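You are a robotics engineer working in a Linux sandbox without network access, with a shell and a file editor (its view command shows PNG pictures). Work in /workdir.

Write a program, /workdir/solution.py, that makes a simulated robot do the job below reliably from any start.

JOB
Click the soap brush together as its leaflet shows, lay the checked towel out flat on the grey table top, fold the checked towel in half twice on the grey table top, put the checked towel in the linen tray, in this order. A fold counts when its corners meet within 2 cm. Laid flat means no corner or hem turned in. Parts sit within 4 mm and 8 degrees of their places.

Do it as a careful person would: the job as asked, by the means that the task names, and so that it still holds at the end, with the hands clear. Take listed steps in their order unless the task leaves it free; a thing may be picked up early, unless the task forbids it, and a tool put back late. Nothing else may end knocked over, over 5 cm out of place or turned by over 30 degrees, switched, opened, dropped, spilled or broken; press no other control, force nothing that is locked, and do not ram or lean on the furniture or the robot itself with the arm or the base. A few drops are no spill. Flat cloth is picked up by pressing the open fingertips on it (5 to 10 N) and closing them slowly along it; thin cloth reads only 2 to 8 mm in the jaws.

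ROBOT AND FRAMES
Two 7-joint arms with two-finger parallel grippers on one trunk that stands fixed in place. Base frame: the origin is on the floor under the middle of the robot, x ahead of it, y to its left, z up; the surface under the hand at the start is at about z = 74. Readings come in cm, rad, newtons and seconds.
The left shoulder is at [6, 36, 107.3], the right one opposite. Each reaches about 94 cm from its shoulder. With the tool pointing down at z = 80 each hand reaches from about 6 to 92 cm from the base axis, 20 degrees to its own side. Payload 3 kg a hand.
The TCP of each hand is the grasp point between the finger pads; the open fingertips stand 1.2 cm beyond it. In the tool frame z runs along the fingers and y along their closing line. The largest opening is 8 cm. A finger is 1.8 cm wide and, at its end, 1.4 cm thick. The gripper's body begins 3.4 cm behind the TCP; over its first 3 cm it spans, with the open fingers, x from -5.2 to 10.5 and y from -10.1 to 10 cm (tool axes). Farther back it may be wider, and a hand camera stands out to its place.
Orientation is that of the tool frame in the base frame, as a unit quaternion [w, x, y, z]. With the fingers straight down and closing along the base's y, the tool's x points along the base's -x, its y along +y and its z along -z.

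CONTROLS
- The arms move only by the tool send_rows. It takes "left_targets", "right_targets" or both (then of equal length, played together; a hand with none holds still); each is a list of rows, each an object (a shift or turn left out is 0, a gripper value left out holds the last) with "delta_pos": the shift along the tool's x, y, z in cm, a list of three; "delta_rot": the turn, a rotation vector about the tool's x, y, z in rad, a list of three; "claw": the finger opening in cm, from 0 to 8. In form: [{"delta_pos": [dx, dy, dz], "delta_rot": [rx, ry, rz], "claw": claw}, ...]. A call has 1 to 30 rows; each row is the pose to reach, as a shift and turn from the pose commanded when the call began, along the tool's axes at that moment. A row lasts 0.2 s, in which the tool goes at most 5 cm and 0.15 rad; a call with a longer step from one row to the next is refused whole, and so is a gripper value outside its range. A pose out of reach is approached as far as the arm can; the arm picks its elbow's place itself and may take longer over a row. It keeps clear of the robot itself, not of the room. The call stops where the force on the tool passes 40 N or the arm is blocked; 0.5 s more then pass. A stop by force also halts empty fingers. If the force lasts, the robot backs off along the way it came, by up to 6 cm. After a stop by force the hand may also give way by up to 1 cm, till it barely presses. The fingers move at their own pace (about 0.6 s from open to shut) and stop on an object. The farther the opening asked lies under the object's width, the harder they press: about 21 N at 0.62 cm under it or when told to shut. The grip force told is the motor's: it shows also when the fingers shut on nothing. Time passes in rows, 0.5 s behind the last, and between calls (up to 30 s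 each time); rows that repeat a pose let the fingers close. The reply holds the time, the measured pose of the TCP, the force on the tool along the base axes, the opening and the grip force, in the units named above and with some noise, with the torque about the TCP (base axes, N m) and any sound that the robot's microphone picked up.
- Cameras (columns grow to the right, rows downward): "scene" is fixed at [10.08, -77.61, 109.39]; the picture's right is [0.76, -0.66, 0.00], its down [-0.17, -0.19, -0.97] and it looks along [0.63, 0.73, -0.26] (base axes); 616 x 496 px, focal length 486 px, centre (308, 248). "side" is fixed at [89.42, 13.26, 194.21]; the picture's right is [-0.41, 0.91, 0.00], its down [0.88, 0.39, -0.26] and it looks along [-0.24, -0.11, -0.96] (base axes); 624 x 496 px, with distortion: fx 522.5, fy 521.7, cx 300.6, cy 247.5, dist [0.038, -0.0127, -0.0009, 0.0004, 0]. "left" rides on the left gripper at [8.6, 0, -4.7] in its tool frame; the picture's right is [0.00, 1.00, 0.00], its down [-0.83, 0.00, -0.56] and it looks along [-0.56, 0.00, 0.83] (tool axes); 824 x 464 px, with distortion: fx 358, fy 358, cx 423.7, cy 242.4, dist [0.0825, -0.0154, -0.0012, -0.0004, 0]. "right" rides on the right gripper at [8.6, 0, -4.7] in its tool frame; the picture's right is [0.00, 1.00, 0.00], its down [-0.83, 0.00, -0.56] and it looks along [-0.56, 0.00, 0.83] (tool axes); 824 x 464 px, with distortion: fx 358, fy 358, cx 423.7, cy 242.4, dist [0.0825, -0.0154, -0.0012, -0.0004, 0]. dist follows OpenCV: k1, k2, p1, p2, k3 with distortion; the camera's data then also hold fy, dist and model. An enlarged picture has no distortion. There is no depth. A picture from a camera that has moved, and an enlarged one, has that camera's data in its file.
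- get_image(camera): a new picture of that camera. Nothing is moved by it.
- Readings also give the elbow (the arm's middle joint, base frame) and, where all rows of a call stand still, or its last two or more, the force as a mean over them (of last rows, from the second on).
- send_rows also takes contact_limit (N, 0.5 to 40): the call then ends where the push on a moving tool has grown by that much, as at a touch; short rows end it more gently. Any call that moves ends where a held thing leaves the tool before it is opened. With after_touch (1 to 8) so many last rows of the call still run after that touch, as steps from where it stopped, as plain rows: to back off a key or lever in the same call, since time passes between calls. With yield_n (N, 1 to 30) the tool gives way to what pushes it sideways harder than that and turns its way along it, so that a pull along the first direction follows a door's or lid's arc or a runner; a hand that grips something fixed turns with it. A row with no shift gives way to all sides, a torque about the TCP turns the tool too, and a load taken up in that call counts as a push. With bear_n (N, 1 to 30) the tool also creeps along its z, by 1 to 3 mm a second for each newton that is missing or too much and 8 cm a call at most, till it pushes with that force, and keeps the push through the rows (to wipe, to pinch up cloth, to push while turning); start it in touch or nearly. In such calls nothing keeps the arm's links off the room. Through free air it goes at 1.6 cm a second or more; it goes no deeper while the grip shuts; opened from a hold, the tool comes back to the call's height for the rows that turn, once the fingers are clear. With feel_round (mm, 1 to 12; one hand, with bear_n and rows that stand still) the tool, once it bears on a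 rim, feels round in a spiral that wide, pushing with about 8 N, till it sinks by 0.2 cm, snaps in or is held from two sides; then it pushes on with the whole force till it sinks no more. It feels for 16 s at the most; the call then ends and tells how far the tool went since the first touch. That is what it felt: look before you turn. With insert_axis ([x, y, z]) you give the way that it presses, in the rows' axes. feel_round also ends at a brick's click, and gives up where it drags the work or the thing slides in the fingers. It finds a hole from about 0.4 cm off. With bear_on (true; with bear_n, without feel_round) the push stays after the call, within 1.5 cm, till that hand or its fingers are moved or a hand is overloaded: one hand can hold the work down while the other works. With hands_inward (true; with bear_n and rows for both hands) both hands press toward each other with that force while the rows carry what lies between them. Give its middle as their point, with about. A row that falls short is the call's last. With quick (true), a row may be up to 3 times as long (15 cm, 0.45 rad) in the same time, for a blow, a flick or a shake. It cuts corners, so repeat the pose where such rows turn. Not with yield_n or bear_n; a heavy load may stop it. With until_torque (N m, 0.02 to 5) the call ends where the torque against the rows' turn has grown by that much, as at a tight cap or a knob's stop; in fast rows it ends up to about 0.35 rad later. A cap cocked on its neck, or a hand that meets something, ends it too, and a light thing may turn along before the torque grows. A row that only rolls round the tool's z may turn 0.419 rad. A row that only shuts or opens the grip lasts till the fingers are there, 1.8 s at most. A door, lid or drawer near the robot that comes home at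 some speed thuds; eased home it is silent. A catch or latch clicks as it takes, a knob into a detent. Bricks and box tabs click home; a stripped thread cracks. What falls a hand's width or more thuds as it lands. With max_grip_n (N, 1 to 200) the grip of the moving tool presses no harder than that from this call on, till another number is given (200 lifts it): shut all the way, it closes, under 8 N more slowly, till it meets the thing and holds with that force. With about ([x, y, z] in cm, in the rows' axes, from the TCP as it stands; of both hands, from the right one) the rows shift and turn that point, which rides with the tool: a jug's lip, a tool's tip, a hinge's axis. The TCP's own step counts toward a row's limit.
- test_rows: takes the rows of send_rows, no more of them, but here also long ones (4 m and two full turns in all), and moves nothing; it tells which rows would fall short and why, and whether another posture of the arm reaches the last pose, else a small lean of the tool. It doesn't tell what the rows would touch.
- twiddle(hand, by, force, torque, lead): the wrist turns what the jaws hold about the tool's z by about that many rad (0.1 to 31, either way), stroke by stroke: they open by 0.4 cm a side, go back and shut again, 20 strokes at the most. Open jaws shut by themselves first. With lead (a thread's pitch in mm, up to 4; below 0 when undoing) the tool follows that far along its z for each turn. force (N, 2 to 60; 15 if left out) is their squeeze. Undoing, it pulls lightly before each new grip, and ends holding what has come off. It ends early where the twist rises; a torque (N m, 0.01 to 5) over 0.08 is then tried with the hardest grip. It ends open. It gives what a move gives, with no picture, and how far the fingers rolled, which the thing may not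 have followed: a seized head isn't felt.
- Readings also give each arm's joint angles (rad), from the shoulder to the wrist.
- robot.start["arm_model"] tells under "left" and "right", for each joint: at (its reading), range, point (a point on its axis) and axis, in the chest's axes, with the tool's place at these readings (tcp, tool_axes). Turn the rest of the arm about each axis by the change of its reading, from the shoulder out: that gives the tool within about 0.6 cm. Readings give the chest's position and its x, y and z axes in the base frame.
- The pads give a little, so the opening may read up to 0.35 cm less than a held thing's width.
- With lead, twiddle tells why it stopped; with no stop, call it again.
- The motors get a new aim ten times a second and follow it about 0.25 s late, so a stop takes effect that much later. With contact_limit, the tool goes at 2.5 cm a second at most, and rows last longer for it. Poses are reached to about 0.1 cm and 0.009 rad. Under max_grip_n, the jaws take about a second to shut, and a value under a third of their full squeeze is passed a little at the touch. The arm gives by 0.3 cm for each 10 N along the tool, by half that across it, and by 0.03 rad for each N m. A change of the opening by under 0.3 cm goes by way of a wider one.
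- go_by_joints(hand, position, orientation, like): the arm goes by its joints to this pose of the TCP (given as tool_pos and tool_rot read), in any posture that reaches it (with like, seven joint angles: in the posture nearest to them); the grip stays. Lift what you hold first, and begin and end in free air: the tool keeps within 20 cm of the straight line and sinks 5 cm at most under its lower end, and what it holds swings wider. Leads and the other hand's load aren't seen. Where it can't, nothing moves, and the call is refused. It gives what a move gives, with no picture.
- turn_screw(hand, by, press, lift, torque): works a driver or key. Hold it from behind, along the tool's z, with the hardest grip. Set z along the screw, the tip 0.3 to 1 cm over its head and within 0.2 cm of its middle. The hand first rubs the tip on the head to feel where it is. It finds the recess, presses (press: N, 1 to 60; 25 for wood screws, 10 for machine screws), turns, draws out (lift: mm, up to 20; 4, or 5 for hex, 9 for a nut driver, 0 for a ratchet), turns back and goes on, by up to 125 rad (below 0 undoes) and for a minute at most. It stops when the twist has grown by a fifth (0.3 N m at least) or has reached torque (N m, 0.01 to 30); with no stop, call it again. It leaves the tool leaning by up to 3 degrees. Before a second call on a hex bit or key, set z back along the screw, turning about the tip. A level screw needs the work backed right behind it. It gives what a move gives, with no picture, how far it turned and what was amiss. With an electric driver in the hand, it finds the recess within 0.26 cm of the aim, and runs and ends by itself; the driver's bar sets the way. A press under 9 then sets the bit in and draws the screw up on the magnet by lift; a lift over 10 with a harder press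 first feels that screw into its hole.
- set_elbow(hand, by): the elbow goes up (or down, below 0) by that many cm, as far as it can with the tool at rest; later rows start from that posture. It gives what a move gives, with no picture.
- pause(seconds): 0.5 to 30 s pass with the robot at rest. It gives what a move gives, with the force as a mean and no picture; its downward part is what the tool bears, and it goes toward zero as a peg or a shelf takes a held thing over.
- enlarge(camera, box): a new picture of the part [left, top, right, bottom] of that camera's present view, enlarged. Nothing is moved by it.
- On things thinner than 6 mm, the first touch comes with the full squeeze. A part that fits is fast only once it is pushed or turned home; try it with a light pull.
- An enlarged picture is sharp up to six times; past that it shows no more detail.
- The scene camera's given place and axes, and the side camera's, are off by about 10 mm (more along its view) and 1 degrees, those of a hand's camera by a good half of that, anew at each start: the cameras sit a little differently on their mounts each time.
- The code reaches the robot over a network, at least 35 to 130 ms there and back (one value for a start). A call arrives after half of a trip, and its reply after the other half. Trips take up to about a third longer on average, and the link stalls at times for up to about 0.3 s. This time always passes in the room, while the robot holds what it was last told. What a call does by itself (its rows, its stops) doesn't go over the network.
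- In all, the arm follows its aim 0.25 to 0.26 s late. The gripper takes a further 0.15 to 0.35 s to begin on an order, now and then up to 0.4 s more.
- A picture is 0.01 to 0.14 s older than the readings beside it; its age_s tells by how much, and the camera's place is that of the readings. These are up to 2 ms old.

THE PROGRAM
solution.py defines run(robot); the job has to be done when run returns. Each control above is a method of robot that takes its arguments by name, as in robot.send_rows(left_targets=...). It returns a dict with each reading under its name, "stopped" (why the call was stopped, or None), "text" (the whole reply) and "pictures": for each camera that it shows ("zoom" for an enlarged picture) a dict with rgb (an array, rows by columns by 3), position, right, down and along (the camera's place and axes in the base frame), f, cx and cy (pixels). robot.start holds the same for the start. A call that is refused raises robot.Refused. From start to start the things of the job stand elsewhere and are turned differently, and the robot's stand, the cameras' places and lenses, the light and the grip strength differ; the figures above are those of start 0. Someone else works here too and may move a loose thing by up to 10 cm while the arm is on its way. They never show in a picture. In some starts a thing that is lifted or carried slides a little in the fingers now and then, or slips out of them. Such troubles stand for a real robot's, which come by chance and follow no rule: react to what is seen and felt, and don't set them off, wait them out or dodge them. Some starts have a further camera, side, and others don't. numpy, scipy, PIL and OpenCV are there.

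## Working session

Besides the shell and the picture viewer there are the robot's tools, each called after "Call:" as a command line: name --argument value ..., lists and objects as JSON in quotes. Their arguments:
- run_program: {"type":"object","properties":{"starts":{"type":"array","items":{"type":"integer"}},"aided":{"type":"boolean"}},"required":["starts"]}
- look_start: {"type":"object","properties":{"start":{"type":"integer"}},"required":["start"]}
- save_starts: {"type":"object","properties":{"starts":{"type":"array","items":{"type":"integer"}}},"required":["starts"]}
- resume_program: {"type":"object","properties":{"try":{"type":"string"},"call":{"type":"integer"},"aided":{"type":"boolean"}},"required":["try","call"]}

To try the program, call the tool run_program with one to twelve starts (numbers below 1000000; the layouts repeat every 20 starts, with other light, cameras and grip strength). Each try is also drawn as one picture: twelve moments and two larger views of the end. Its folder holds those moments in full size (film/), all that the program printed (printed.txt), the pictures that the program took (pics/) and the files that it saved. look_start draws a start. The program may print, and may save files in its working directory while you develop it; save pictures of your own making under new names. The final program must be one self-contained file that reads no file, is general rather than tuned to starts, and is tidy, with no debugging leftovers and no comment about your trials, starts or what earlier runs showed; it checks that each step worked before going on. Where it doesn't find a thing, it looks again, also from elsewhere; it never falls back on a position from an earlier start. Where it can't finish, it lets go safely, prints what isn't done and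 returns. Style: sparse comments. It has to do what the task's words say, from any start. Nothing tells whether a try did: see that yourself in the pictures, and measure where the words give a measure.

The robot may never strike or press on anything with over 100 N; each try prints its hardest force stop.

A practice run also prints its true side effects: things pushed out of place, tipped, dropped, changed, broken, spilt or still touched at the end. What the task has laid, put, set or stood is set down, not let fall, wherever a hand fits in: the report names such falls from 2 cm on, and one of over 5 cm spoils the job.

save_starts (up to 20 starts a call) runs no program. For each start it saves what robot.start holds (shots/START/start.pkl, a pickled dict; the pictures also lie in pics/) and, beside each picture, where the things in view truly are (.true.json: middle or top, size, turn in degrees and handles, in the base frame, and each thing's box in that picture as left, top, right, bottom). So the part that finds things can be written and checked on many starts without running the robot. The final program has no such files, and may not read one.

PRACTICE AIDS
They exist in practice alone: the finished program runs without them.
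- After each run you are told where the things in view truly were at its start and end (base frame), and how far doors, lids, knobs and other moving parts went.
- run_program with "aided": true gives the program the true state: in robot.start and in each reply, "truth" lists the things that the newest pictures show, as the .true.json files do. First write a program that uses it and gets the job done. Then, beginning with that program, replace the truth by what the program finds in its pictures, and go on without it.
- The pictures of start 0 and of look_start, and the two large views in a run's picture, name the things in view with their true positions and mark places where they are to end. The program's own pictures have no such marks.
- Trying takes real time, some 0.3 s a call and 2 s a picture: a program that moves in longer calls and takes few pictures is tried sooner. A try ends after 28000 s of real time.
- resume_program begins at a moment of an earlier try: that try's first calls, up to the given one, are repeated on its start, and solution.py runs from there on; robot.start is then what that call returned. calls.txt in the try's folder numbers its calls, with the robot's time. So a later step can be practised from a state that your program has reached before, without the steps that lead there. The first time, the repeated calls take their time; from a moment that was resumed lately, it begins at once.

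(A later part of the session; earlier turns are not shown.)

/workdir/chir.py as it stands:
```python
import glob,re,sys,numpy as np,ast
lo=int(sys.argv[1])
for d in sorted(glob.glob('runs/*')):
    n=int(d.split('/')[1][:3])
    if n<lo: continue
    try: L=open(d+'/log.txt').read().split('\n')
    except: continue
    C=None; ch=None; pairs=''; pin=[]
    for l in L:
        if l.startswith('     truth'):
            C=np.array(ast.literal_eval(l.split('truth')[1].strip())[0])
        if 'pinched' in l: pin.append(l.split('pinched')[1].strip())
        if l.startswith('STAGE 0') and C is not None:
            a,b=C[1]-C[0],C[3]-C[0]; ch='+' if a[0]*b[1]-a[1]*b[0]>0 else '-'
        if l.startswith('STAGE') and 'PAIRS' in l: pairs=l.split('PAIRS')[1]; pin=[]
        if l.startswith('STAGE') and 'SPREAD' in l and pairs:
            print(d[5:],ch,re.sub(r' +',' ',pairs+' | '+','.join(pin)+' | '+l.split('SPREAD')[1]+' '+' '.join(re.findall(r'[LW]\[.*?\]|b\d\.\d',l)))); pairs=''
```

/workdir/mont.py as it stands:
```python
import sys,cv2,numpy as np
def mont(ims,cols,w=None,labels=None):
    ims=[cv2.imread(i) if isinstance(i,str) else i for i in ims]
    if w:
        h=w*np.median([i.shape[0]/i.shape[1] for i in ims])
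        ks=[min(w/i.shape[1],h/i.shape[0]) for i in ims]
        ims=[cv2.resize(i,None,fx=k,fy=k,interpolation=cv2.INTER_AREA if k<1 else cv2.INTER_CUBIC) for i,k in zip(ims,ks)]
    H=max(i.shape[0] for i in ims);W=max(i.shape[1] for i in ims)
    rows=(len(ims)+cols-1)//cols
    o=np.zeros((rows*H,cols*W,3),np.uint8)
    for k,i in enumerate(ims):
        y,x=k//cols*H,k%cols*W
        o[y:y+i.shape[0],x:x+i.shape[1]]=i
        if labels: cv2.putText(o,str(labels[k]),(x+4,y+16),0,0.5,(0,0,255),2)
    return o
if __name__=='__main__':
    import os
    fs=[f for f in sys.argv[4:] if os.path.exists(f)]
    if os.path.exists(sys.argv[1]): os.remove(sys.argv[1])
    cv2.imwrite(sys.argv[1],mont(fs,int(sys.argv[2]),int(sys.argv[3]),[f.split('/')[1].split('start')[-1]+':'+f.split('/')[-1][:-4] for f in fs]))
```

```bash
cd /workdir && cat src/e_cloth.py && cat tail/run.py && cat loop.py && cat dev.py
```

```text
LONG, SHORT, CHECK = 47.0, 33.0, 3.9
DIAGONAL = math.atan2(SHORT, LONG)
# Flat, folded once and folded twice: the range of lengths and of widths, the least area and the bluntest corner.
SHAPES = (((45.9, 48.5), (32.2, 34.2), 0.984 * LONG * SHORT, 0.75),
          ((45.0, 48.8), (15.5, 17.5), 0.48 * LONG * SHORT, 1.15),
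          ((22.5, 24.6), (15.8, 17.55), 0.24 * LONG * SHORT, 0.92))
EMPTY, ONE_PLY, ANY_PLIES, TWO_PLIES = 0.07, 0.225, (0.11, 1.7), (0.17, 0.7)
JUT, TILT, SQUEEZE = 1.6, 0.66, 16
# The lower fingertip's way under jutting cloth: its place from the table's edge, its height, and the way the hand
# tilts. It tilts sideways first, since the wrist would else come to its stop.
SCOOP = ((-7, 8, 1.2), (-6, 1, 0.5), (-3, -2.6, 0), (-0.6, -3.0, 0), (-0.7, -0.4, 0), (-0.2, 0.6, 0), (0.5, 1.3, 0))
SHARP = SHAPES[0][3]
ROUNDS = 120


class Corner:
    """A convex point of the towel's outline."""

    def __init__(self, place, inward, flaw):
        self.place, self.inward, self.flaw = place, inward, flaw


def cloth_layers(rgb, seen, cell):
    """The masks of the green stripes in a picture and of the whole checked cloth."""
    light, green, warm = tones(rgb)
    if not seen.any():
        return seen, seen
    plain = seen & (np.abs(warm - np.median(warm[seen & (np.abs(warm) < 0.45)])) < 0.15)
    green = green - np.percentile(green[plain], 20)
    warm = warm - np.median(warm[plain])
    stripes = opened(seen & (green > 0.045) & (warm < 0.2) & (warm > -0.15 - 1.5 * green), 1)
    away = clearance(stripes) * cell
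    table = plain & (away > 3.0)
    for _ in range(3):
        lift = light - spread_over(light, table, 3 / cell)
        table &= lift > -0.06
    even = np.hypot(*np.gradient(blur(light, 1.2))) < 0.016
    table = ndimage.binary_propagation(table & even, mask=even)
    white = plain & (away < 3.0) & (lift > 0.1) & ~table
    white &= light - spread_over(light, white & closed(stripes, 1.5 / cell), 2 / cell) > -1.2 * lift
    white = opened(white, 1)
    white &= ndimage.binary_propagation(stripes, mask=white | (away < 0.35))
    pieces = blobs(closed(stripes | white, 1.5 / cell))
    if not pieces:
        return stripes, np.zeros_like(seen)
    return stripes, ndimage.binary_fill_holes(max(pieces, key=lambda m: (m & stripes).sum()))


def weave(plan):
    """Positive where the stripes in a plan run less than half a right angle to the left of straight ahead."""
    dx, dy = np.gradient(tones(plan.rgb, 2.0)[1])
    slope = (dx + 1j * dy)[plan.seen]
    return -np.angle(-(slope ** 4 / (np.abs(slope) ** 2 + 1e-12)).sum()) / 4


class Cloth:
    """The towel as it shows in a plan of the table."""

    def __init__(self, plan):
        self.plan = plan
        self.stripes, self.mask = cloth_layers(plan.rgb, plan.seen, plan.cell)
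        self.area = self.mask.sum() * plan.cell ** 2
        self.outline = np.zeros((0, 2))
        if self.area > 20:
            contours, _ = cv2.findContours(self.mask.astype(np.uint8), cv2.RETR_EXTERNAL, cv2.CHAIN_APPROX_NONE)
            ring = ndimage.gaussian_filter1d(plan.place(max(contours, key=len)[:, 0]), 1.5, axis=0, mode="wrap")
            run = lengths_along(ring)
            self.outline = resampled(ring, run, np.arange(0, run[-1], 0.1))
            self.middle = plan.xy[self.mask].mean(0)

    def face_up(self, sheet):
        """Whether the flat towel shows its front, told by which two of its hems are white."""
        local = (self.outline - sheet.middle) @ np.column_stack([sheet.ahead / SHORT, sheet.left / LONG])
        white = np.minimum(self.plan.sample(clearance(self.stripes), self.outline + 0.02 * (sheet.middle - self.outline)), 2)
        sides = np.sign(local) * (np.abs(local[:, ::-1]) < 0.4)
        DEBUG['face'] = white @ sides / np.abs(sides).sum(0)
        return (white @ sides).prod() <= 0

    def corners(self):
        """The outline's points; the flaw tells how far each is from a square corner with straight sides."""
        ring = self.outline
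        if len(ring) < 150:
            return []
        sides = {n: [np.arctan2(*(np.roll(ring, s * n, 0) - ring).T[::-1]) for s in (1, -1)] for n in (12, 25, 45)}
        angle = {n: (a - b) % (2 * math.pi) for n, (a, b) in sides.items()}
        hidden = self.plan.sample(clearance(~np.pad(self.plan.seen[1:-1, 1:-1], 1)), ring) * self.plan.cell < 1.0
        found = []
        for i in np.flatnonzero((angle[25] == ndimage.minimum_filter1d(angle[25], 35, mode="wrap"))
                                & (angle[25] < 2.5) & ~hidden):
            bent = sum(abs(wrap(sides[12][k][i] - sides[45][k][i])) for k in (0, 1))
            found.append(Corner(ring[i], heading(sides[45][1][i] + angle[45][i] / 2),
                                abs(angle[25][i] - 1.65) + 0.7 * bent))
        return found


class Sheet:
    """The quadrilateral that fits an outline: corners near left, far left, far right, near right."""

    def __init__(self, outline):
        self.outline = outline
        box = cv2.boxPoints(cv2.minAreaRect(outline.astype(np.float32))).astype(float)
        along = unit(max(box[1] - box[0], box[2] - box[1], key=np.linalg.norm))
        axes = frame(wrap(bearing(along) - math.pi / 2, math.pi))
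        box = np.array([box[np.argmax(box @ axes @ signs)] for signs in ((-1, 1), (1, 1), (1, -1), (-1, -1))])
        self.corners = np.array([self.corner(outline, box[i], box[i - 1], box[i - 3]) for i in range(4)])
        a, b, c, d = self.corners
        self.middle = self.corners.mean(0)
        self.left = unit(a + b - c - d)
        self.ahead = -left_of(self.left)
        self.lengths, self.widths = np.array([dist(a, d), dist(b, c)]), np.array([dist(a, b), dist(d, c)])
        self.area = cv2.contourArea(outline.astype(np.float32))
        ring = self.corners.astype(np.float32)
        self.ragged = max(abs(cv2.pointPolygonTest(ring, tuple(map(float, p)), True)) for p in outline[::3])
        self.blunt = np.array([np.linalg.norm(outline - p, axis=1).min() for p in self.corners])

    def edge(self, way, left=0.0):
        """The point of the far (1) or near (-1) long side that lies so far to the left of the middle."""
        along, across = ((self.outline - self.middle) @ np.column_stack([self.left, self.ahead])).T
        ends = self.corners[[1, 2] if way > 0 else [0, 3]].mean(0) - self.middle
        reach = np.median(across[np.argsort(np.abs(along - left) + LONG * (way * across < 0))[:30]])
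        return self.middle + (left + ends @ self.left) * self.left + reach * self.ahead

    def fits(self, lengths, widths, area, blunt, slack):
        """Whether it is a neat oblong of such a size."""
        sizes = [(v, lengths) for v in self.lengths] + [(v, widths) for v in self.widths]
        return (all(low - slack < v < high + slack for v, (low, high) in sizes)
                and self.area > area - 20 * slack and self.ragged < 1.5 + slack and self.blunt.max() < blunt + slack)

    @staticmethod
    def corner(outline, place, *neighbours):
        """Where the two edges that run into a corner of the bounding box meet."""
        axes = np.array([unit(n - place) for n in neighbours])
        local = (outline - place) @ axes.T
        inset = np.zeros(2)
        for k in (0, 1):
            edge = local[(local[:, 1 - k] > 2.5) & (local[:, 1 - k] < 8) & (local[:, k] < 2.5), k]
            inset[k] = np.median(edge) if len(edge) else 0.0
        return place + inset @ axes


def run(robot):
    arms = Arms(robot)
    eyes = Eyes(robot, arms)
    towel, undone = None, "the brush is not clicked together and the towel is not folded and put away"
    try:
        site, views = survey(arms, eyes)
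        towel = Towel(arms, eyes, site)
        Brush(arms, eyes, site).assemble(views, towel.spot(0, LONG / 2))
        undone = "the towel does not lie folded in the tray"
        towel.sight_tray()
        towel.choose_room()
        towel.stow()
        print("Done: the brush is together and the towel lies folded in the tray.")
    except (Failed, Lost, robot.Refused) as reason:
        print(f"Not done: {undone} ({reason}).")
        with contextlib.suppress(robot.Refused):
            if towel:
                towel.let_go()
                arms.move(towel.rise(HANDS, 15))
exec(open('/workdir/dev.py').read())
@guarded
def run(robot):
    SHOW.clear(); R,A,E,S,V=begin(robot); B=Brush(A,E,S); T=Towel(A,E,S); hanging(R); DEBUG.update(limit=1150,loop=True,depth=1.9,slack=lambda b:0)
    DEBUG['pic']=lambda *hs: len(hs)==2 and A.pos('left')[2]>100 and sidepic(R,np.mean([A.pos(h) for h in hs],0)-[0,0,12],33)
    B.assemble(V,T.spot(0,LONG/2)); save_site(S); print('RES calls',R.n); SHOW.add('towel')
    T.sight_tray(); T.choose_room(); print('RES room',T.room.round())
    T.stow(); print('RES DONE')
import sys,glob,time,pickle,json
for _f in sorted(glob.glob('/workdir/src/*.py')):
    exec(compile(open(_f).read(),_f,'exec'))
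np.set_printoptions(precision=2,suppress=True,linewidth=200)
T0=time.time()
def truth(r):
    return {t['name']:t for t in r.get('truth',[])}
def log(A,tag,hands=HANDS):
    r=A.last
    extra=[l for l in r['text'].split('\n') if not l.startswith(('left_','right_','chest','time','left joints','right joints'))]
    print(f"[{time.time()-T0:.0f}|{r['time']}] {tag}", *(f"{h[0]}:{r[h+'_tool_pos']} w{r[h+'_gripper_width']} g{r[h+'_grip_force']} F{A.force(h)}" for h in hands), [e[:150] for e in extra] or '')
def pj(c,p):
    d=np.array(p)-c['position']; z=d@c['along']
    return c['cx']+c['f']*(d@c['right'])/z, c['cy']+c['f']*(d@c['down'])/z, z
def zoom(robot,cam,p,half,c=None):
    c=c or robot.get_image(camera=cam)['pictures'][cam]
    u,v,z=pj(c,p); h=half*c['f']/z
    H,W=c['rgb'].shape[:2]
    return robot.enlarge(camera=cam,box=[int(max(0,u-h)),int(max(0,v-h)),int(min(W,u+h)),int(min(H,v+h))])
import builtins,os
_LOG=open('log.txt','a',buffering=1) if '/runs/' in os.getcwd() else sys.stdout
def print(*a,**k): builtins.print(*a,file=_LOG,**k)
def tw(r):
    t=truth(r).get('checked towel')
    return t and (t['own_corners'],t['lies_open'])
def loadpic(f):
    d=json.load(open(f[:-4]+'.json')); d['rgb']=cv2.imread(f)[:,:,::-1].copy(); return d

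CAM=np.array([8.6,0,-4.7]); ALONG=np.array([-0.563,0,0.826])
def viewpose(target,d,yaw,pitch,roll=0):
    R=turn([roll,0,0])@down(yaw,pitch)
    return (np.array(target)-d*(R@ALONG)-R@CAM,R)
_N=[0]
def snap(A,h,tag,box=None,mount=None):
    r=A.robot.get_image(camera=h) if box is None else A.robot.enlarge(camera=h,box=box)
    p=r['pictures'][h if box is None else 'zoom']; _N[0]+=1
    os.makedirs('d',exist_ok=True); n=f'd/{_N[0]:03d}_{tag}_{h}'
    cv2.imwrite(n+'.png',p['rgb'][:,:,::-1])
    d={k:(v.tolist() if hasattr(v,'tolist') else v) for k,v in p.items() if k!='rgb'}
    d['last']={k:v for k,v in A.last.items() if k.startswith(('left_','right_'))}; d['truth']=r.get('truth')
    json.dump(d,open(n+'.json','w'))
    TR.update(truth(r))
    return View(p,mount)
TR={}

class Spy:
    """wraps robot: logs every call, saves pictures with truth"""
    def __init__(s,robot): s.r=robot; s.start=robot.start; s.Refused=robot.Refused; s.last=robot.start; s.n=0; TR.update(truth(robot.start))
    def __getattr__(s,name):
        f=getattr(s.r,name)
        def call(**k):
            import inspect
            s.n+=1; r=f(**k); TR.update(truth(r))
            who=[fr.function for fr in inspect.stack(0)[1:7] if fr.function not in('send','move','go','grip','carry','look','run','<module>','_run_code','_run_module_as_main','wrapped','g')][:2]
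            if 'left_tool_pos' in r:
                s.last=r
                hs=[h for h in HANDS if h+'_targets' in k] or HANDS
                extra=[l[:110] for l in r['text'].split('\n') if not l.startswith(('left_','right_','chest','time','left joints','right joints'))]
                if r.get('stopped') and 'asked' not in r['stopped'] or 'reach' in r['text'] or 'joints' in SHOW: extra+=[str(np.round(r[h+'_joint angles'],1).tolist()).replace(' ','') for h in hs]
                extra=['touch' if 'as much as was asked' in e else e for e in extra]
                print(f"{s.n} [{time.time()-T0:.0f}|{r['time']}] {'<'.join(who)}", *(f"{h[0]}:{np.round(r[h+'_tool_pos'],1).tolist()} w{r[h+'_gripper_width']} g{r[h+'_grip_force']:.0f} F{np.round(r[h+'_contact_force']).astype(int).tolist()}".replace(', ',',') for h in hs), *extra)
            for cam,p in r.get('pictures',{}).items():
                os.makedirs('d',exist_ok=True); n=f"d/{s.n:03d}_{('rep' if who[0]=='own' else who[-1]) if who else 'run'}_{k['camera']}"
                cv2.imwrite(n+'.png',p['rgb'][:,:,::-1])
                d={a:(v.tolist() if hasattr(v,'tolist') else v) for a,v in p.items() if a!='rgb'}
                d['last']={a:v for a,v in s.last.items() if a.startswith(('left_','right_'))}; d['truth']=r.get('truth')
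                json.dump(d,open(n+'.json','w')); CUR[0]=n
                if tw(r) and 'towel' in SHOW and tw(r)!=CUR[1]: print('     truth',str(tw(r)).replace(', ',',')); CUR[1]=tw(r)
            return r
        return call
CUR=['d/000',None]; SHOW={'towel'}
def drawcloth(c):
    im=c.plan.rgb[:,:,::-1].copy(); im[~c.plan.seen]//=2
    for p in c.plan.pixel(c.outline[::4]): cv2.circle(im,tuple(np.int32(p).tolist()),0,(255,0,255),-1)
    for k in c.corners():
        a,b=(tuple(np.int32(c.plan.pixel(p)).tolist()) for p in (k.place,k.place+3*k.inward))
        cv2.line(im,a,b,(0,0,255),1); cv2.putText(im,f'{k.flaw:.1f}',a,0,0.5,(255,0,0),2)
    return im
def hook():
    ci=Cloth.__init__
    def wrapped(self,plan,*a,**k):
        ci(self,plan,*a,**k); im=drawcloth(self)
        if len(self.outline)>100:
            h=Sheet(self.outline); print(f'     sheet mid {h.middle} L{h.lengths} W{h.widths} rag {h.ragged:.1f} blunt {h.blunt.round(1)} area {self.area:.0f}')
        if 'checked towel' in TR:
            for i,p in enumerate(TR['checked towel']['own_corners']):
                q=tuple(np.int32(plan.pixel(plan.view.slide(p,plan.z))).tolist()); cv2.circle(im,q,5,(0,255,255),1); cv2.putText(im,str(i),(q[0]-16,q[1]+14),0,0.5,(0,255,255),2)
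        cv2.imwrite(CUR[0]+'_plan.jpg',im)
        np.savez_compressed(CUR[0]+'_plan.npz',rgb=plan.rgb,seen=plan.seen,origin=plan.origin,cell=plan.cell,z=plan.z,eye=plan.view.eye)
    Cloth.__init__=wrapped
def TrueSite():
    tb=TR['grey table top']['top']; t=TR['linen tray']; tray=(np.array(t.get('top',t.get('centre'))[:2]),math.radians(t['yaw']+90))
    t=TR['soap brush leaflet']; a=math.radians(t['yaw']+90)
    s=Site(tb[0]-30.75,tb[1]+48,tray,(np.array(t['centre'][:2])-9.9*heading(a),a))
    t=TR['ring rest']; s.rest=(np.array(t['centre'][:2]),math.radians(t['yaw']+90))
    for n,t in TR.items():
        if n in('brush dish','bristle head','soap chamber','push top'): s.posts[n]=(np.array(t['centre'][:2]),max(t['size'][:2])/2,t['foot_top_z'][1]-74)
    return s
def xcal(A,E):
    V=[E.look(h) for h in HANDS]
    A.move({h:at(A.pos(h),108) for h in HANDS})
    for x,y,d,yaw,pitch,roll in [(78,12,60,0.3,0.3,0),(68,0,50,0.9,0.0,0.15),(64,0,50,-0.3,-0.45,0.55),(58,18,50,-0.6,-0.8,0.15),(52,26,56,0,-0.55,0),(70,22,62,0,-0.35,0)]:
        A.move({h:viewpose([x,SIDE[h]*y,74],d,-SIDE[h]*yaw,pitch,-SIDE[h]*roll) for h in HANDS},hold=1)
        V+=[E.look(h) for h in HANDS]
    E.mounts,P=fit_mounts(V,HANDS*7); print('mounts',E.mounts); pickle.dump(E.mounts,open(f'/workdir/cache/m{NUM}.pkl','wb'))
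def sidepic(robot,p,half=28):
    return zoom(robot,'scene',p,half,robot.r.get_image(camera='scene')['pictures']['scene'])

import re,traceback
sys.path.insert(0,'/workdir')
NUM=int((re.findall(r'start(\d+)',os.getcwd()) or [0])[-1])
def prime(robot,cal=True):
    """works both from a start and from a resumed moment"""
    import lay
    TR.update(lay.layout(NUM)); TR.update(json.load(open('/workdir/cache/leaf.json')).get(str(NUM%20),{}))
    hook(); R=Spy(robot)
    if 'arm_model' not in robot.start or 'left' not in robot.start.get('pictures',{}) or 'right' not in robot.start.get('pictures',{}):
        st=dict(R.pause(seconds=0.5)); st['arm_model']=pickle.load(open(f'/workdir/shots/{NUM%20}/start.pkl','rb'))['arm_model']
        st['pictures']={h:R.get_image(camera=h)['pictures'][h] for h in HANDS}; R.start=st
    A=Arms(R); E=Eyes(R,A); f=f'/workdir/cache/m{NUM}.pkl'
    if os.path.exists(f): E.mounts=pickle.load(open(f,'rb'))
    elif cal: xcal(A,E)
    return R,A,E
def guarded(f):
    def run(robot):
        global T0; T0=time.time()
        try: f(robot)
        except Exception: print(traceback.format_exc()[-900:])
    return run
def clear_parts(A):
    """dev: shove everything that is in the towel's way to the left edge"""
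    S=TrueSite(); lim=S.tray[0][1]+13+48
    for name,z,w in (('push top',1.5,6),('soap chamber',2.6,8),('bristle head',4.2,6),('brush dish',2.3,4)):
        p,r,top=S.posts[name]
        if p[1]-r>lim+3: continue
        c=lattice(S.front+np.arange(5,34),S.left-np.arange(r+0.5,14),(74,)); ok=S.gaps(c,(name,))>r+1.5
        to=c[np.argmax(c[:,1]-100*~ok-0.01*abs(c[:,0]-p[0]))][:2]; off=np.array([-3.7*(r>4),0])
        rot=A.leaned('left',at(max(p,to,key=lambda q:q[0])+off,74+z+8),down(-1.57))[1]
        A.go('left',(at(p+off,86),rot),at(p+off,74+z),claw=w); A.grip(['left'],0,max_grip_n=25)
        A.go('left',at(p+off,80+z),at(to+off,80+z),at(to+off,74+z)); A.grip(['left'],min(w,A.width('left')+1.5)); A.go('left',at(to+off,86))
        TR[name]['centre'][:2]=to.tolist(); S.posts[name]=(to,r,top)
def own(R):
    R.get_image(camera='scene'); return np.array(TR['checked towel']['own_corners'])
def variant():
    n=int(open('/workdir/cache/n').read()); open('/workdir/cache/n','w').write(str(n+1)); print('VARIANT',n); return n
def spread():
    C=np.array(TR['checked towel']['own_corners'])[:,:2]
    return f"01 {C[1]-C[0]} 32 {C[2]-C[3]} 30 {C[0]-C[3]} 21 {C[1]-C[2]} max {max(dist(a,b) for a in C for b in C):.1f}"
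def traced(obj,*names):
    for n in names:
        def g(*a,f=getattr(obj,n),n=n,**k):
            v=f(*a,**k); print('   ',n,'->',v); return v
        setattr(obj,n,g)
DEBUG={}
def loadview(f,mounts=None):
    d=loadpic(f); d={k:(np.array(v) if isinstance(v,list) and k!='truth' else v) for k,v in d.items()}
    L=d['last']; hand=min(HANDS,key=lambda h:dist(L[h+'_tool_pos'],d['position']))
    class FA(Arms):
        def __init__(s): s.last=L
    class FR:
        def get_image(s,camera): return {'pictures':{camera:d}}
    E=Eyes.__new__(Eyes); E.arms=FA(); E.robot=FR(); E.mounts=mounts or {h:np.zeros(6) for h in HANDS}
    v=E.look(hand); v.hand=hand; v.truth={t['name']:t for t in d['truth'] or []}; v.arms=E.arms; return v
def surveyed(n):
    d=f"/workdir/runs/0{22 if n<10 else 23}_start{n}"; fs=sorted(glob.glob(d+'/d/*xcal*.png'))
    V=[loadview(f) for f in fs]; c=f'/workdir/cache/sv{n}.pkl'
    if not os.path.exists(c): pickle.dump(fit_mounts(V,[v.hand for v in V]),open(c,'wb'))
    M,P=pickle.load(open(c,'rb')); import lay; T=lay.layout(n); T.update(json.load(open('/workdir/cache/leaf.json')).get(str(n),{}))
    for v in V: v.remount(M[v.hand]); T.update(v.truth)
    return V,M,P,T
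def DEBUG_PRINT(*a):
    print('   >',*(round(float(v),2) if isinstance(v,(float,np.floating)) else v for v in a))
    if a[0]=='hang' and time.time()-T0>DEBUG.get('limit',1e9): raise Failed('time is up')
def brush_truth(R):
    for c in('left','scene'): R.get_image(camera=c)
    d=np.array(TR['brush dish']['centre']); ok=True; out=[]
    for n,z in(('bristle head',76.95),('brush seal',77.9),('soap chamber',80.4),('push top',82.95)):
        e=np.array(TR[n]['centre'])-at(d,z); ok&=np.linalg.norm(e)<0.33 and min(TR[n]['tilt'],180-TR[n]['tilt'])<5; out.append(f"{e.round(2).tolist()}/{TR[n]['tilt']}")
    print('RES brush',ok,d,*out)
def begin(robot):
    import lay
    TR.update(lay.layout(NUM)); hook(); R=Spy(robot); A=Arms(R); E=Eyes(R,A); S,V=survey(A,E)
    pickle.dump(E.mounts,open(f'/workdir/cache/m{NUM}.pkl','wb')); return R,A,E,S,V
def save_site(S):
    pickle.dump(dict(front=S.front,left=S.left,tray=S.tray,leaflet=S.leaflet,rest=S.rest,dish=S.posts.get(DISH)),open(f'/workdir/cache/site{NUM}.pkl','wb'))
def load_site():
    d=pickle.load(open(f'/workdir/cache/site{NUM}.pkl','rb')); S=Site(d['front'],d['left'],d['tray'],d['leaflet']); S.rest=d['rest']; S.posts={DISH:d['dish']}; return S
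def DEBUG_STAGE(stage,h,T):
    t=TR.get('checked towel'); out=''
    if t:
        C=np.array(t['own_corners']); out=f"open {t['lies_open']}"; m=max(dist(a,b) for a in C for b in C)
        if t['lies_open']>0.85: out+=f" dg {57.4-dist(C[0,:2],C[2,:2]):.1f}/{57.4-dist(C[1,:2],C[3,:2]):.1f}"
        if m<7 or 0.24<t['lies_open']<0.33 and m<16: out+=f" SPREAD {m:.1f} x{(C[:,0]-C[:,0].mean()).round(1)} y{(C[:,1]-C[:,1].mean()).round(1)}"
        elif dist(C[0],C[1])+dist(C[2],C[3])<12: out+=f" PAIRS {'L01' if C[0,1]>C[2,1] else 'L23'} {(C[1]-C[0])[:2].round(1)} {(C[2]-C[3])[:2].round(1)}"
    neat=f"mid{(h.middle-T.room).round(0)} L{h.lengths.round(1)} W{h.widths.round(1)} r{h.ragged:.1f} b{h.blunt.max():.1f} a{h.area/47/33:.3f}" if h.ragged<3.5 and h.blunt.max()<4.5 else ''
    print(f"STAGE {stage} @{CUR[0][2:].split('_')[0]} {neat} {out}")
    if t and 'SPREAD' in out: T.eyes.look('right',C.mean(0)+lattice((-6,6),(-6,6),(0,)))
    if time.time()-T0>DEBUG.get('limit',1e9)+150*(stage in(0,1)): raise Failed('time is up')
    if stage==2 and T.floor(h.middle): print('RES TRAY',((h.corners-T.site.tray[0])@frame(T.site.tray[1])).round(1).tolist())
    return -1 if stage==2 and T.floor(h.middle) and DEBUG.get('loop') else stage
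import random
random.seed(NUM)
DEBUG['coin']=lambda: True
def _fold():
    v=random.choice(DEBUG.get('folds',[(-0.7,5,3.5,0.6)])); DEBUG_PRINT('fold',*v); return v
DEBUG['fold']=_fold
DEBUG['pic']=lambda:None; DEBUG['watch']=lambda p:None
def watching(T):
    A=T.arms; P=[0]
    def watch(p): P[0]=at(p,74); A.go('left',A.leaned('left',np.array([T.site.front-3,p[1]+32,84]),down(-1.57,0.72)),claw=8)
    DEBUG['watch']=watch; DEBUG['pic']=lambda:T.eyes.look('left',P[0]+lattice((-5,7),(-3,3),(-4,4)))
def _jut():
    v=random.choice(DEBUG.get('juts',[2.7])); DEBUG_PRINT('JUT',v); return v
DEBUG['jut']=_jut

def _off():
    v=random.choice(DEBUG.get('offs',[0])); DEBUG_PRINT('OFF',v); return v
def _slack(before,n=[0]):
    n[0]=0 if before==2 else n[0]+(before<0); return 0.7*(n[0]>9)
DEBUG.update(off=_off,grip=15,juts=[1.8],slack=_slack)
DEBUG.update(depth=1.9,juts=[1.6],offs=[-1.4],pic=lambda *h:None)
def filming(R,A):
    DEBUG['pic']=lambda *hs: sidepic(R,np.mean([A.pos(h) for h in hs],0)-[0,0,12*(len(hs)-1)],9+24*(len(hs)-1))
DEBUG['hang']=lambda:None
def hanging(R):
    def f(): C=own(R); m=C.mean(0); print('   > HANG y',(C-m)[:,1].round(1),'z',(C-m)[:,2].round(1))
    DEBUG['hang']=f
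```

```bash
cd /workdir && sed -n 266,306p src/g_towel.py; python3 chir.py 172; python3 chir.py 164; python3 seq.py 172
```

```text
        step = unit(arms.pos("left") - arms.pos("right")) * (most - self.span()) / 2
        self.carry({h: arms.leaned(h, arms.pos(h) + SIDE[h] * step, arms.rot(h), 0.5) for h in HANDS}, contact_limit=2.0)
        DEBUG_PRINT("span", self.span())
        return self.span()

    def both(self, ahead, span, height, veer=0.0, tilt=0.0):
        """Poses for both hands abreast."""
        return {h: self.holding(h, self.spot(*(frame(veer) @ [0, SIDE[h] * span / 2] + [ahead, 0])), height,
                                self.angle + veer - SIDE[h] * math.pi / 2, tilt=tilt) for h in HANDS}

    def lift_apart(self, span, most):
        """Lifts the towel between both hands and draws it taut."""
        self.carry(self.rise([h for h in HANDS if self.arms.pos(h)[2] < TABLE + 14], 8), self.both(-8, span, 30), self.both(-13, span, 38))
        return self.stretch(most) - 0.8

    def open_diagonal(self, span):
        """With opposite corners in hand, draws the other two out on the table and takes the upper flap's long hem."""
        brink = self.site.brink - self.room[0]
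        self.carry(*(self.both(brink + run, span, height) for run, height in ((-4, 31), (-2, 26), (6, 22), (26, 8))), speed=13)
        beside = {h: self.arms.pos(h) + 5 * unit(self.arms.pos(OTHER[h]) - self.arms.pos(h)) + [0.6, 0, -1.4] for h in HANDS}
        turns = [weave(Plan(self.eyes.look(h), place, (1.6, 3), place[2], 0.04)) for h, place in beside.items()]
        DEBUG_PRINT("weave", *np.degrees(turns).round())
        hand = "left" if sum(turns) > 0 else "right"
        self.carry(self.both(brink + 27, span - 4, 3))
        self.release([hand])
        place, ease = self.spot(brink + 5, 10 * SIDE[hand]), {**self.both(brink + 23, span - 8, 6), **self.rise([hand], 12)}
        self.take_flat({hand: self.draw_out(hand, place, lambda c: 2 * dist(c.place, place) + 6 * c.flaw, [ease])})

    def lay(self):
        """Lifts the towel by a long hem, lets it hang before the table and draws it on over the edge."""
        self.twist = dict.fromkeys(HANDS, 0.0)
        span, brink = self.lift_apart(np.clip(self.span() - 2, 26, 39), LONG + 1), self.site.front - self.room[0]
        if not LONG - 6 < span < LONG - 0.5:
            self.release([max(HANDS, key=self.arms.width)])
            raise Missed("these are not the ends of a long hem")
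        DEBUG["pic"](*HANDS)
        path = (brink - 6, 38, 0), (brink - 6, 22, 0), (-10, 12, 0), (4, 5, 0.3), (10, 3.5, 0.55), (12.4, 1.2, 0.55)
        self.carry(*(self.both(ahead, span, height, tilt=tilt) for ahead, height, tilt in path), speed=16)
        self.lays += 1
        self.release(HANDS, 1.6 if self.lays % 5 > 2 else 0.8)
        ends = {h: self.onward(h, 3.6 * heading(self.angle + 0.35 * SIDE[h])) for h in HANDS}
172_start132 +  L01 [0.1 0.2] [0.1 0. ] | l 0.26,r 0.52 | 1.7 x[-0.6 0.7 -0.1 0. ] y[-1. 0.1 0.2 0.5] L[23.7 24.1] W[17. 16.8] b0.7
172_start134 +  L23 [0.2 0.2] [0.4 0.7] | l 0.26,r 0.4 | 1.8 x[-0.4 -0.2 -0.6 1. ] y[ 0.4 0.2 -0.6 0.2] L[23.3 23.5] W[16.9 16.9] b0.6
172_start136 +  L23 [ 0.4 -0.3] [0.4 0.3] | l 0.26,r 0.4 | 2.1 x[-0.1 -0.4 -0.6 1. ] y[ 0.4 0.1 -0.9 0.4] L[24. 24.2] W[17.1 17.2] b0.6
172_start139 +  L23 [ 0.6 -0.3] [0.1 0.3] | l 0.28,r 0.48 | 1.5 x[ 0.3 -0. -0.1 -0.1] y[ 0.7 0.5 -0.5 -0.7] L[24. 23.6] W[17.7 17. ] b0.5
172_start140 +  L23 [ 0.6 -0.3] [0.3 0.1] | l 0.27,r 0.47 | 2.2 x[ 0.3 -0.2 -0.9 0.7] y[ 0.7 0.4 -1.1 0.1] L[23.6 23.6] W[17.4 17. ] b0.8
172_start143 +  L23 [0.2 0.1] [0.1 0.4] | l 0.3,r 0.23 | 2.0 x[-0.4 -0.2 -0.5 1.2] y[ 0.2 0.2 -0.7 0.3] L[23.8 24. ] W[16.9 16.8] b1.2
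172_start147 +  L23 [ 0.4 -0.1] [ 0.3 -0.2] | l 0.28,r 0.44 | 1.4 x[-0.3 -0.1 -0.4 0.7] y[ 0.4 0.2 -0.8 0.1] L[23.9 23.8] W[17.3 17. ] b0.7
172_start150 +  L23 [0.1 0.5] [0.1 0.6] | l 0.3,r 0.42 | 1.7 x[-0.5 0.2 -0.4 0.8] y[ 0.6 0.6 -0.7 -0.4] L[23.2 23.9] W[17.7 17.2] b1.1
172_start151 +  L23 [ 0.6 -0.3] [0.5 0.2] | l 0.26,r 0.42 | 2.4 x[ 0.1 -0.1 -0.9 1. ] y[ 0.8 0.6 -1.4 0. ] L[24.3 23.9] W[17.7 17. ] b0.8
164_start123 -  L23 [-0.2 -0.1] [-0.3 -0.1] | l 0.26,r 0.45 | 2.5 x[-0.2 -0.6 1.3 -0.6] y[ 0.1 -0.3 0.9 -0.6] L[24.1 24.2] W[17.7 16.8] b1.1
164_start124 +  L01 [-0.1 0. ] [-0.1 0. ] | l 0.26,r 0.46 | 1.5 x[ 0.7 0.6 -0.7 -0.5] y[ 0.2 -0.1 -0.2 0. ] L[23.8 24.1] W[16.7 16.8] b0.4
164_start125 +  L01 [ 0.4 -1.3] [-0.2 -0.1] | l 0.27,r 0.37 | 1.4 x[-0.1 0.9 -0.4 -0.4] y[-0.3 0. 0.1 0.1] L[24. 23.6] W[17. 16.9] b0.5
164_start126 -  L23 [-0.2 0.2] [-0.4 -0.2] | l 0.28,r 0.44 | 6.7 x[ 3.1 0.9 -3.3 -0.6] y[-0.2 0.1 1.8 -1.6] L[22.3 20.8] W[14.7 14.9] b4.0
164_start127 -  L23 [-0.1 0.2] [-0.4 0. ] | l 0.27,r 0.46 | 2.5 x[-0.3 -0.5 1.3 -0.5] y[ 0.1 -0.3 1. -0.7] L[24.1 24.2] W[17.8 16.8] b1.1
164_start128 +  L23 [ 0.1 -0.3] [ 0.1 -0.4] | l 0.28,r 0.44 | 1.4 x[-0.3 -0.8 0.6 0.4] y[ 0.1 -0.1 0. -0.1] L[24.3 24.2] W[16.8 16.8] b0.6
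164_start128 -  L23 [-0.4 1.4] [1.2 1.6] | l 0.27,r 0.22 | 2.7 x[-1.5 -0.6 1. 1.1] y[-0.4 -0.4 0.4 0.4] L[24. 24.6] W[17.2 16.3] b1.2
164_start131 -  L23 [0. 0.] [-0.4 0.2] | l 0.24,r 0.4 | 3.8 x[ 2. 1.4 -1.6 -1.8] y[-0.1 0.9 -0.2 -0.7] L[14.2 17.6] W[16.6 15. ] b2.6
165_start79 None  L01 [-0.2 -0.3] [-0.3 -0.3] | l 0.3,r 0.48 | 2.0 x[-0.6 1. -0.3 -0.2] y[-0.9 0.2 0.6 0.2] L[24. 24.1] W[17.1 16.8] b0.6
166_start123 None  L23 [-0.2 -0.1] [-0.3 -0.1] | l 0.25,r 0.4 | 2.3 x[-0.3 -0.5 1.3 -0.5] y[-0.2 -0.5 1. -0.4] L[23.8 24.4] W[17.8 16.8] b1.0
167_start123 None  L23 [-0.2 -0.1] [-0.3 -0.1] | l 0.25,r 0.44,x [-0.1 0.2 0.1 -0.1] y [ 22.7 22.9 -22.8 -22.9] z [ 0. -0.1 -0.1 0.1] 45.8 | 9.7 x[-2.8 -3.3 4.2 1.9] y[-2.5 -2.9 3.3 2.1] 
169_start123 None  L23 [-0.2 -0.1] [-0.3 -0.1] | l 0.26,r 0.48,x [-0.3 0. 0.3 0. ] y [ 22.4 22.6 -22.5 -22.6] z [-0.1 -0.1 0. 0.2] 45.2 | 2.6 x[ 0.2 -0.2 1. -0.8] y[ 0.8 0.6 0.3 -1.6] L[24.2 24.1] W[17.2 16.8] b0.5
170_start123 None  L23 [-0.2 -0.1] [-0.3 -0.1] | l 0.28,r 0.46,x [-0.1 0.1 0.1 -0.1] y [ 22.7 22.8 -22.7 -22.8] z [ 0. -0.1 -0.1 0.1] 45.6 | 5.2 x[-0.8 -1.8 2.3 0.2] y[-0.4 -1.5 1.7 0.3] L[23.8 24.7] W[18.5 16.6] b2.2
172_start132 +  L01 [0.1 0.2] [0.1 0. ] | l 0.26,r 0.52 | 1.7 x[-0.6 0.7 -0.1 0. ] y[-1. 0.1 0.2 0.5] L[23.7 24.1] W[17. 16.8] b0.7
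172_start134 +  L23 [0.2 0.2] [0.4 0.7] | l 0.26,r 0.4 | 1.8 x[-0.4 -0.2 -0.6 1. ] y[ 0.4 0.2 -0.6 0.2] L[23.3 23.5] W[16.9 16.9] b0.6
172_start136 +  L23 [ 0.4 -0.3] [0.4 0.3] | l 0.26,r 0.4 | 2.1 x[-0.1 -0.4 -0.6 1. ] y[ 0.4 0.1 -0.9 0.4] L[24. 24.2] W[17.1 17.2] b0.6
172_start139 +  L23 [ 0.6 -0.3] [0.1 0.3] | l 0.28,r 0.48 | 1.5 x[ 0.3 -0. -0.1 -0.1] y[ 0.7 0.5 -0.5 -0.7] L[24. 23.6] W[17.7 17. ] b0.5
172_start140 +  L23 [ 0.6 -0.3] [0.3 0.1] | l 0.27,r 0.47 | 2.2 x[ 0.3 -0.2 -0.9 0.7] y[ 0.7 0.4 -1.1 0.1] L[23.6 23.6] W[17.4 17. ] b0.8
172_start143 +  L23 [0.2 0.1] [0.1 0.4] | l 0.3,r 0.23 | 2.0 x[-0.4 -0.2 -0.5 1.2] y[ 0.2 0.2 -0.7 0.3] L[23.8 24. ] W[16.9 16.8] b1.2
172_start147 +  L23 [ 0.4 -0.1] [ 0.3 -0.2] | l 0.28,r 0.44 | 1.4 x[-0.3 -0.1 -0.4 0.7] y[ 0.4 0.2 -0.8 0.1] L[23.9 23.8] W[17.3 17. ] b0.7
172_start150 +  L23 [0.1 0.5] [0.1 0.6] | l 0.3,r 0.42 | 1.7 x[-0.5 0.2 -0.4 0.8] y[ 0.6 0.6 -0.7 -0.4] L[23.2 23.9] W[17.7 17.2] b1.1
172_start151 +  L23 [ 0.6 -0.3] [0.5 0.2] | l 0.26,r 0.42 | 2.4 x[ 0.1 -0.1 -0.9 1. ] y[ 0.8 0.6 -1.4 0. ] L[24.3 23.9] W[17.7 17. ] b0.8
== 172_start132 1286 | @110 o.22 ; U+m+U+m+U+m+U+m+U+m+U+m+!no two corners could b@217 a.16 b2.7 ; U@291 S0 a1.01 b0.4 d-0.1 ; @302 S1 ; @329 S2 sp1.7
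== 172_start134 1331 | @110 o.21 ; U@209 o.93 d3.7 ; TO@236 a1.01 b0.8 d0.1 ; sm@243 a1.01 b1.1 d0.3 ; sk@249 a1.02 b1.1 d0.3 ; TO@277 a.91 b0.3 d3.5 ; TO@304 S0 a1.02 b0.3 d-0.1 ; @315 S1 ; @344 S2 sp1.8
== 172_start136 1157 | @111 a.22 b4.1 ; U@185 S0 a1.01 b0.2 d-0.3 ; TO@211 S0 a1.02 b0.4 d-0.5 ; @222 S1 ; @250 S2 sp2.1 ; @267 sp1.7
== 172_start138 1274 | @111 o.22 ; U+m+U+m+U+m+U+m+U+m+U+m+!no two corners could b@219 a.14 b2.5 ; U@288 o.86 d12.4
== 172_start139 1176 | @110 o.24 ; U@223 a1.00 b0.9 d0.5 ; TO@248 S0 a1.02 b0.5 d-0.5 ; @259 S1 ; @287 sp1.5
== 172_start140 1149 | @110 o.23 ; U@184 S0 a.99 b0.5 d0.6 ; TO@210 S0 a1.01 b0.4 d-0.6 ; @221 S1 ; @249 S2 sp2.2 ; @264 sp2.9
== 172_start142 1261 | @121 o.24 ; U@245 a.93 b0.4 d6.3 ; U@322 o.44
== 172_start143 1182 | !the head was missed@118 o.2 ; U+m+U@256 S0 a1.00 b0.3 d0.0 ; @267 S1 ; @295 sp2.0
== 172_start145 1322 | @111 o.26 ; U+m+U@292 S0 a1.00 b0.3 d0.1 ; TO@318 S0 a1.01 b0.3 d0.1 ; @329 S1
== 172_start147 1245 | @111 a.22 b2.3 ; U@185 S0 a1.01 b0.4 d-0.3 ; sm@192 S0 a1.01 b0.6 d-0.2 ; sm@199 S0 a1.01 b0.6 d-0.0 ; U@258 S0 a1.01 b0.3 d-0.4 ; @269 S1 ; @297 S2 sp1.4 ; @312 S2 sp1.2
== 172_start150 1259 | @114 o.21 ; U+m+U@252 a.98 b1.9 d4.0 ; TO@277 S0 a1.00 b0.4 d0.3 ; @288 S1 ; @315 sp1.7
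== 172_start151 1204 | @136 a.22 b4.4 ; U@209 S0 a1.01 b0.4 d-0.2 ; @216 S0 a1.01 b0.3 d-0.4 ; TO@242 S0 a1.02 b0.3 d-0.4 ; @253 S1 ; @281 sp2.4 ; U+!the hand fell short of@325 o.29
```

```bash
cd /workdir && sed -n '/def fold_across/,/def jut/p' src_ctx13/g_towel.py; for s in 132 138; do echo == $s; grep -E "^(STAGE|   >|RES)" runs/172_start$s/log.txt | tail -48 | cut -c1-110 | tr '\n' '|' ; done
```

```text
    def fold_across(self, strip):
        """Lifts the doubled towel so that it hangs fourfold, turns it and draws it on over the table's edge."""
        def pair(middle, height, share):
            poses, swing = {}, -share * math.pi / 2
            for hand, tilt, yaw in (("left", TILT - 0.3 * share, -math.pi / 2 - swing), ("right", 0.3, math.pi)):
                rotation = turn(swing * UP) @ turn([0, -SIDE[hand] * tilt, 0]) @ down(yaw)
                place = middle - SIDE[hand] * span / 2 * heading(swing)
                poses[hand] = at(place, TABLE + height) - TIP * rotation[:, 2], rotation
            return poses

        taken = self.take_middle(strip)
        span, brink = self.span() - 0.8, np.array([self.site.brink, max(taken[1], -3)])
        self.carry(pair(taken + [1, 0], 7, 0), pair(taken + [2, 0], 27, 0), speed=13)
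        self.carry(*(pair(taken + k * (brink - [8, 0] - taken), 27, k) for k in (0.25, 0.5, 0.75, 1)), hold=3)
        self.carry(*(pair(brink + [run, 0], height, 1) for run, height in ((-8, 7), (7, 6), (19, 4), (25.5, 1.5))), speed=13)
        self.release(HANDS)
        self.arms.move(*({h: self.arms.pos(h) + [0, out * SIDE[h], up] for h in HANDS} for out, up in ((3, 0.5), (8, 12))), speed=12)

    def jut(self, strip, width):
== 132
   > corner [11.  2.] -1.4 0.2|   > corner [ 21. -23.] 1.3 0.55|   > corner None None None|   > missed|   > hang r 55.45|   > corner [12.  2.] -1.4 0.34|   > corner None None None|   > corner None None None|   > missed|   > hang r 55.45|   > corner [13.  2.] -1.5 0.3|   > corner [ 21. -23.] 1.2 0.59|   > corner None None None|   > missed|   > hang r 55.45|   > corner [12.  2.] -1.4 0.25|   > corner [ 21. -23.] 1.3 0.59|   > corner None None None|   > missed|   > hang r 55.45|   > corner [12.  2.] -1.5 0.44|   > corner None None None|   > corner None None None|   > missed|   > LOST no two corners could be taken|STAGE -1 @217 mid[-3.  0.] L[17.1 18.6] W[15.4 14.7] r2.0 b2.7 a0.164 open 0.16|   > pinched l 0.33|   > hang l 44.35|   > corner [-1.  7.] 0.0 0.16|   > pinched r 0.18|   > hang r 55.45|   > corner [2. 7.] -1.1 0.5|   > pinched l 0.3|   > span 56.39|   > weave 5.0 20.0|   > corner [0. 1.] -0.1 0.12|   > pinched l 0.2|   > span 45.3|STAGE 0 @291 mid[-1.  1.] L[47.2 47.2] W[33.4 33.5] r0.9 b0.4 a1.016 open 0.99 dg -0.1/-0.6|   > pinched l 0.25 r 0.24|STAGE 1 @302 mid[-8.  0.] L[47.3 47.4] W[16.9 16.9] r0.6 b0.3 a0.517 open 0.5 PAIRS L01 [0.1 0.2] [0.1 0. ]|   > JUT 1.6|   > jut 1.35 -0.51|   > OFF -1.4|   > pinched l 0.26|   > pinched r 0.52|   > HANG y [-1.8 -1.7  2.   1.3] z [-1.8 -1.4  1.8  1.4]|STAGE 2 @329 mid[-4. -1.] L[23.7 24.1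] W[17.  16.8] r0.5 b0.7 a0.262 open 0.26 SPREAD 1.7 x[-0.6  0.7 -0.1  0.|== 138
   > corner [17.  1.] -1.5 0.18|   > corner None None None|   > missed|   > hang r 55.45|   > corner [11.  4.] -1.6 0.17|   > corner [17.  0.] -1.5 0.06|   > corner None None None|   > missed|   > hang r 55.45|   > corner [10.  5.] -1.5 0.3|   > corner [18.  0.] -1.5 0.24|   > corner None None None|   > missed|   > hang r 55.45|   > corner [10.  5.] -1.4 0.23|   > corner [19.  0.] -1.5 0.36|   > corner None None None|   > missed|   > hang r 55.45|   > corner [10.  5.] -1.4 0.36|   > corner [18.  0.] -1.5 0.38|   > corner None None None|   > missed|   > hang r 55.45|   > corner [10.  5.] -1.4 0.29|   > corner [19.  0.] -1.6 0.24|   > corner None None None|   > missed|   > LOST no two corners could be taken|STAGE -1 @219 mid[-0.  3.] L[15.6 15.2] W[14.7 15.8] r1.7 b2.5 a0.142 open 0.14|   > pinched l 0.49|   > hang l 31.15|   > corner [4. 8.] 0.3 0.24|   > pinched r 0.19|   > hang r 55.45|   > corner [10.  1.] -0.2 0.78|   > pinched l 0.23|   > span 55.12|   > weave 13.0 20.0|   > corner [ 3. -1.] 0.0 0.28|   > pinched l 0.2|   > span 43.17|STAGE -1 @288  open 0.86 dg 12.4/9.5|   > pinched r 0.28|   > hang r 51.55|   > corner [ 6. -2.] -0.2 0.33|   > pinched l 0.35|   > hang l 50.95|
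```

```bash
cd /workdir && for s in 132 138; do echo == $s; grep -nE "^(STAGE|   >|RES)" runs/172_start$s/log.txt | head -14 | cut -c1-110; ls runs/172_start$s/d | grep -E "^1[2-6].*jpg" | tr '\n' ' '; done; cat pl.sh; for s in 132 134 136 139 140 143 147 150 151; do echo $s $(grep -hE "HANG|jut " runs/172_start$s/log.txt); done
```

```text
== 132
11:   > sight head [41.22 31.42] [0.13 0.07] 0.86
14:   > before grip head [-0.04 -0.01] 0.83 3.12
17:   > sight dish [61.76 17.04] [0.01 0.08] 0.76
20:   > touch head [-0.04 -0.03  0.01] 
23:   > sits head [-0.19  0.04] 0.9
25:   > sight seal [61.02 30.97] [-0.17  0.03] 0.81
28:   > before grip seal [-0.15 -0.16] 0.79 0.73
31:   > sight head [61.57 17.12] [0.   0.04] 0.9
34:   > touch seal [ 0.05 -0.06  1.71] 
38:   > sight head [61.62 16.94] [ 0.05 -0.19] 0.78
39:   > seal hangs False 1.0
42:   > tamp [ 0.13 -0.07  0.48]
45:   > sight head [61.72 16.98] [0.09 0.04] 0.79
46:   > seal hangs False 1.0
124_peek_right_plan.jpg 144_peek_left_plan.jpg 147_peek_left_plan.jpg 150_peek_left_plan.jpg 156_peek_left_plan.jpg 159_peek_left_plan.jpg 162_peek_left_plan.jpg 168_peek_left_plan.jpg == 138
11:   > sight head [58.94 19.76] [0. 0.] 0.84
14:   > before grip head [-0.07  0.03] 0.8 3.16
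17:   > sight dish [52.06  2.75] [-0.03  0.12] 0.73
20:   > touch head [0.2  0.16 0.09] 
23:   > sits head [0.17 0.07] 0.87
25:   > sight seal [71.54 26.31] [-0.31  0.  ] 0.82
28:   > before grip seal [ 0.03 -0.05] 0.8 0.72
31:   > sight head [52.22  2.81] [-0.01 -0.01] 0.88
34:   > touch seal [0.05 0.03 1.72] 
38:   > sight head [52.15  2.81] [-0.07  0.  ] 0.73
39:   > seal hangs False 0.89
42:   > tamp [0.15 0.02 0.48]
45:   > sight head [52.23  2.86] [0.08 0.05] 0.79
46:   > seal hangs False 1.0
123_peek_right_plan.jpg 141_peek_left_plan.jpg 144_peek_left_plan.jpg 147_peek_left_plan.jpg 154_peek_left_plan.jpg 157_peek_left_plan.jpg 160_peek_left_plan.jpg 167_peek_left_plan.jpg #!/bin/bash
# pl.sh RUN cols width start:call,call ...
cd /workdir; r=$1; c=$2; w=$3; shift 3; fs=""; for a in "$@"; do for k in $(echo ${a#*:} | tr ',' ' '); do fs="$fs $(ls runs/${r}_start${a%:*}/d/$(printf %03d $((10#$k)))_*plan.jpg)"; done; done; python3 mont.py v/a.jpg $c $w $fs
132 > jut 1.35 -0.51 > HANG y [-1.8 -1.7 2. 1.3] z [-1.8 -1.4 1.8 1.4]
134 > jut 1.39 -0.01 > HANG y [ 1.9 0.3 -1.3 -0.8] z [ 1.8 1.3 -2.1 -1.1]
136 > jut 1.48 0.0 > HANG y [ 1.7 0.6 -1.2 -0.9] z [ 1.8 1.1 -2. -1. ]
139 > jut 1.42 0.12 > HANG y [ 1.9 0.7 -0.8 -1.7] z [ 1.8 1.5 -1.6 -1.6]
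140 > jut 1.36 -0.09 > HANG y [ 1.3 0.9 -1.4 -1. ] z [ 1.8 1.4 -1.8 -1.4]
143 > jut 1.36 0.33 > HANG y [ 1.5 0.2 -1.2 -0.6] z [ 1.3 1.1 -1.7 -0.6]
147 > jut 1.43 -0.46 > HANG y [ 2.2 0.6 -1.6 -1.1] z [ 1.8 1.3 -1.7 -1.3]
150 > jut 1.31 -0.1 > HANG y [ 2.3 1.5 -1.2 -2.5] z [ 1.8 1.7 -1.9 -1.5]
151 > jut 1.4 -0.53 > HANG y [ 1.8 0.7 -1.2 -1.1] z [ 2.1 1.4 -2.1 -1.6]
```

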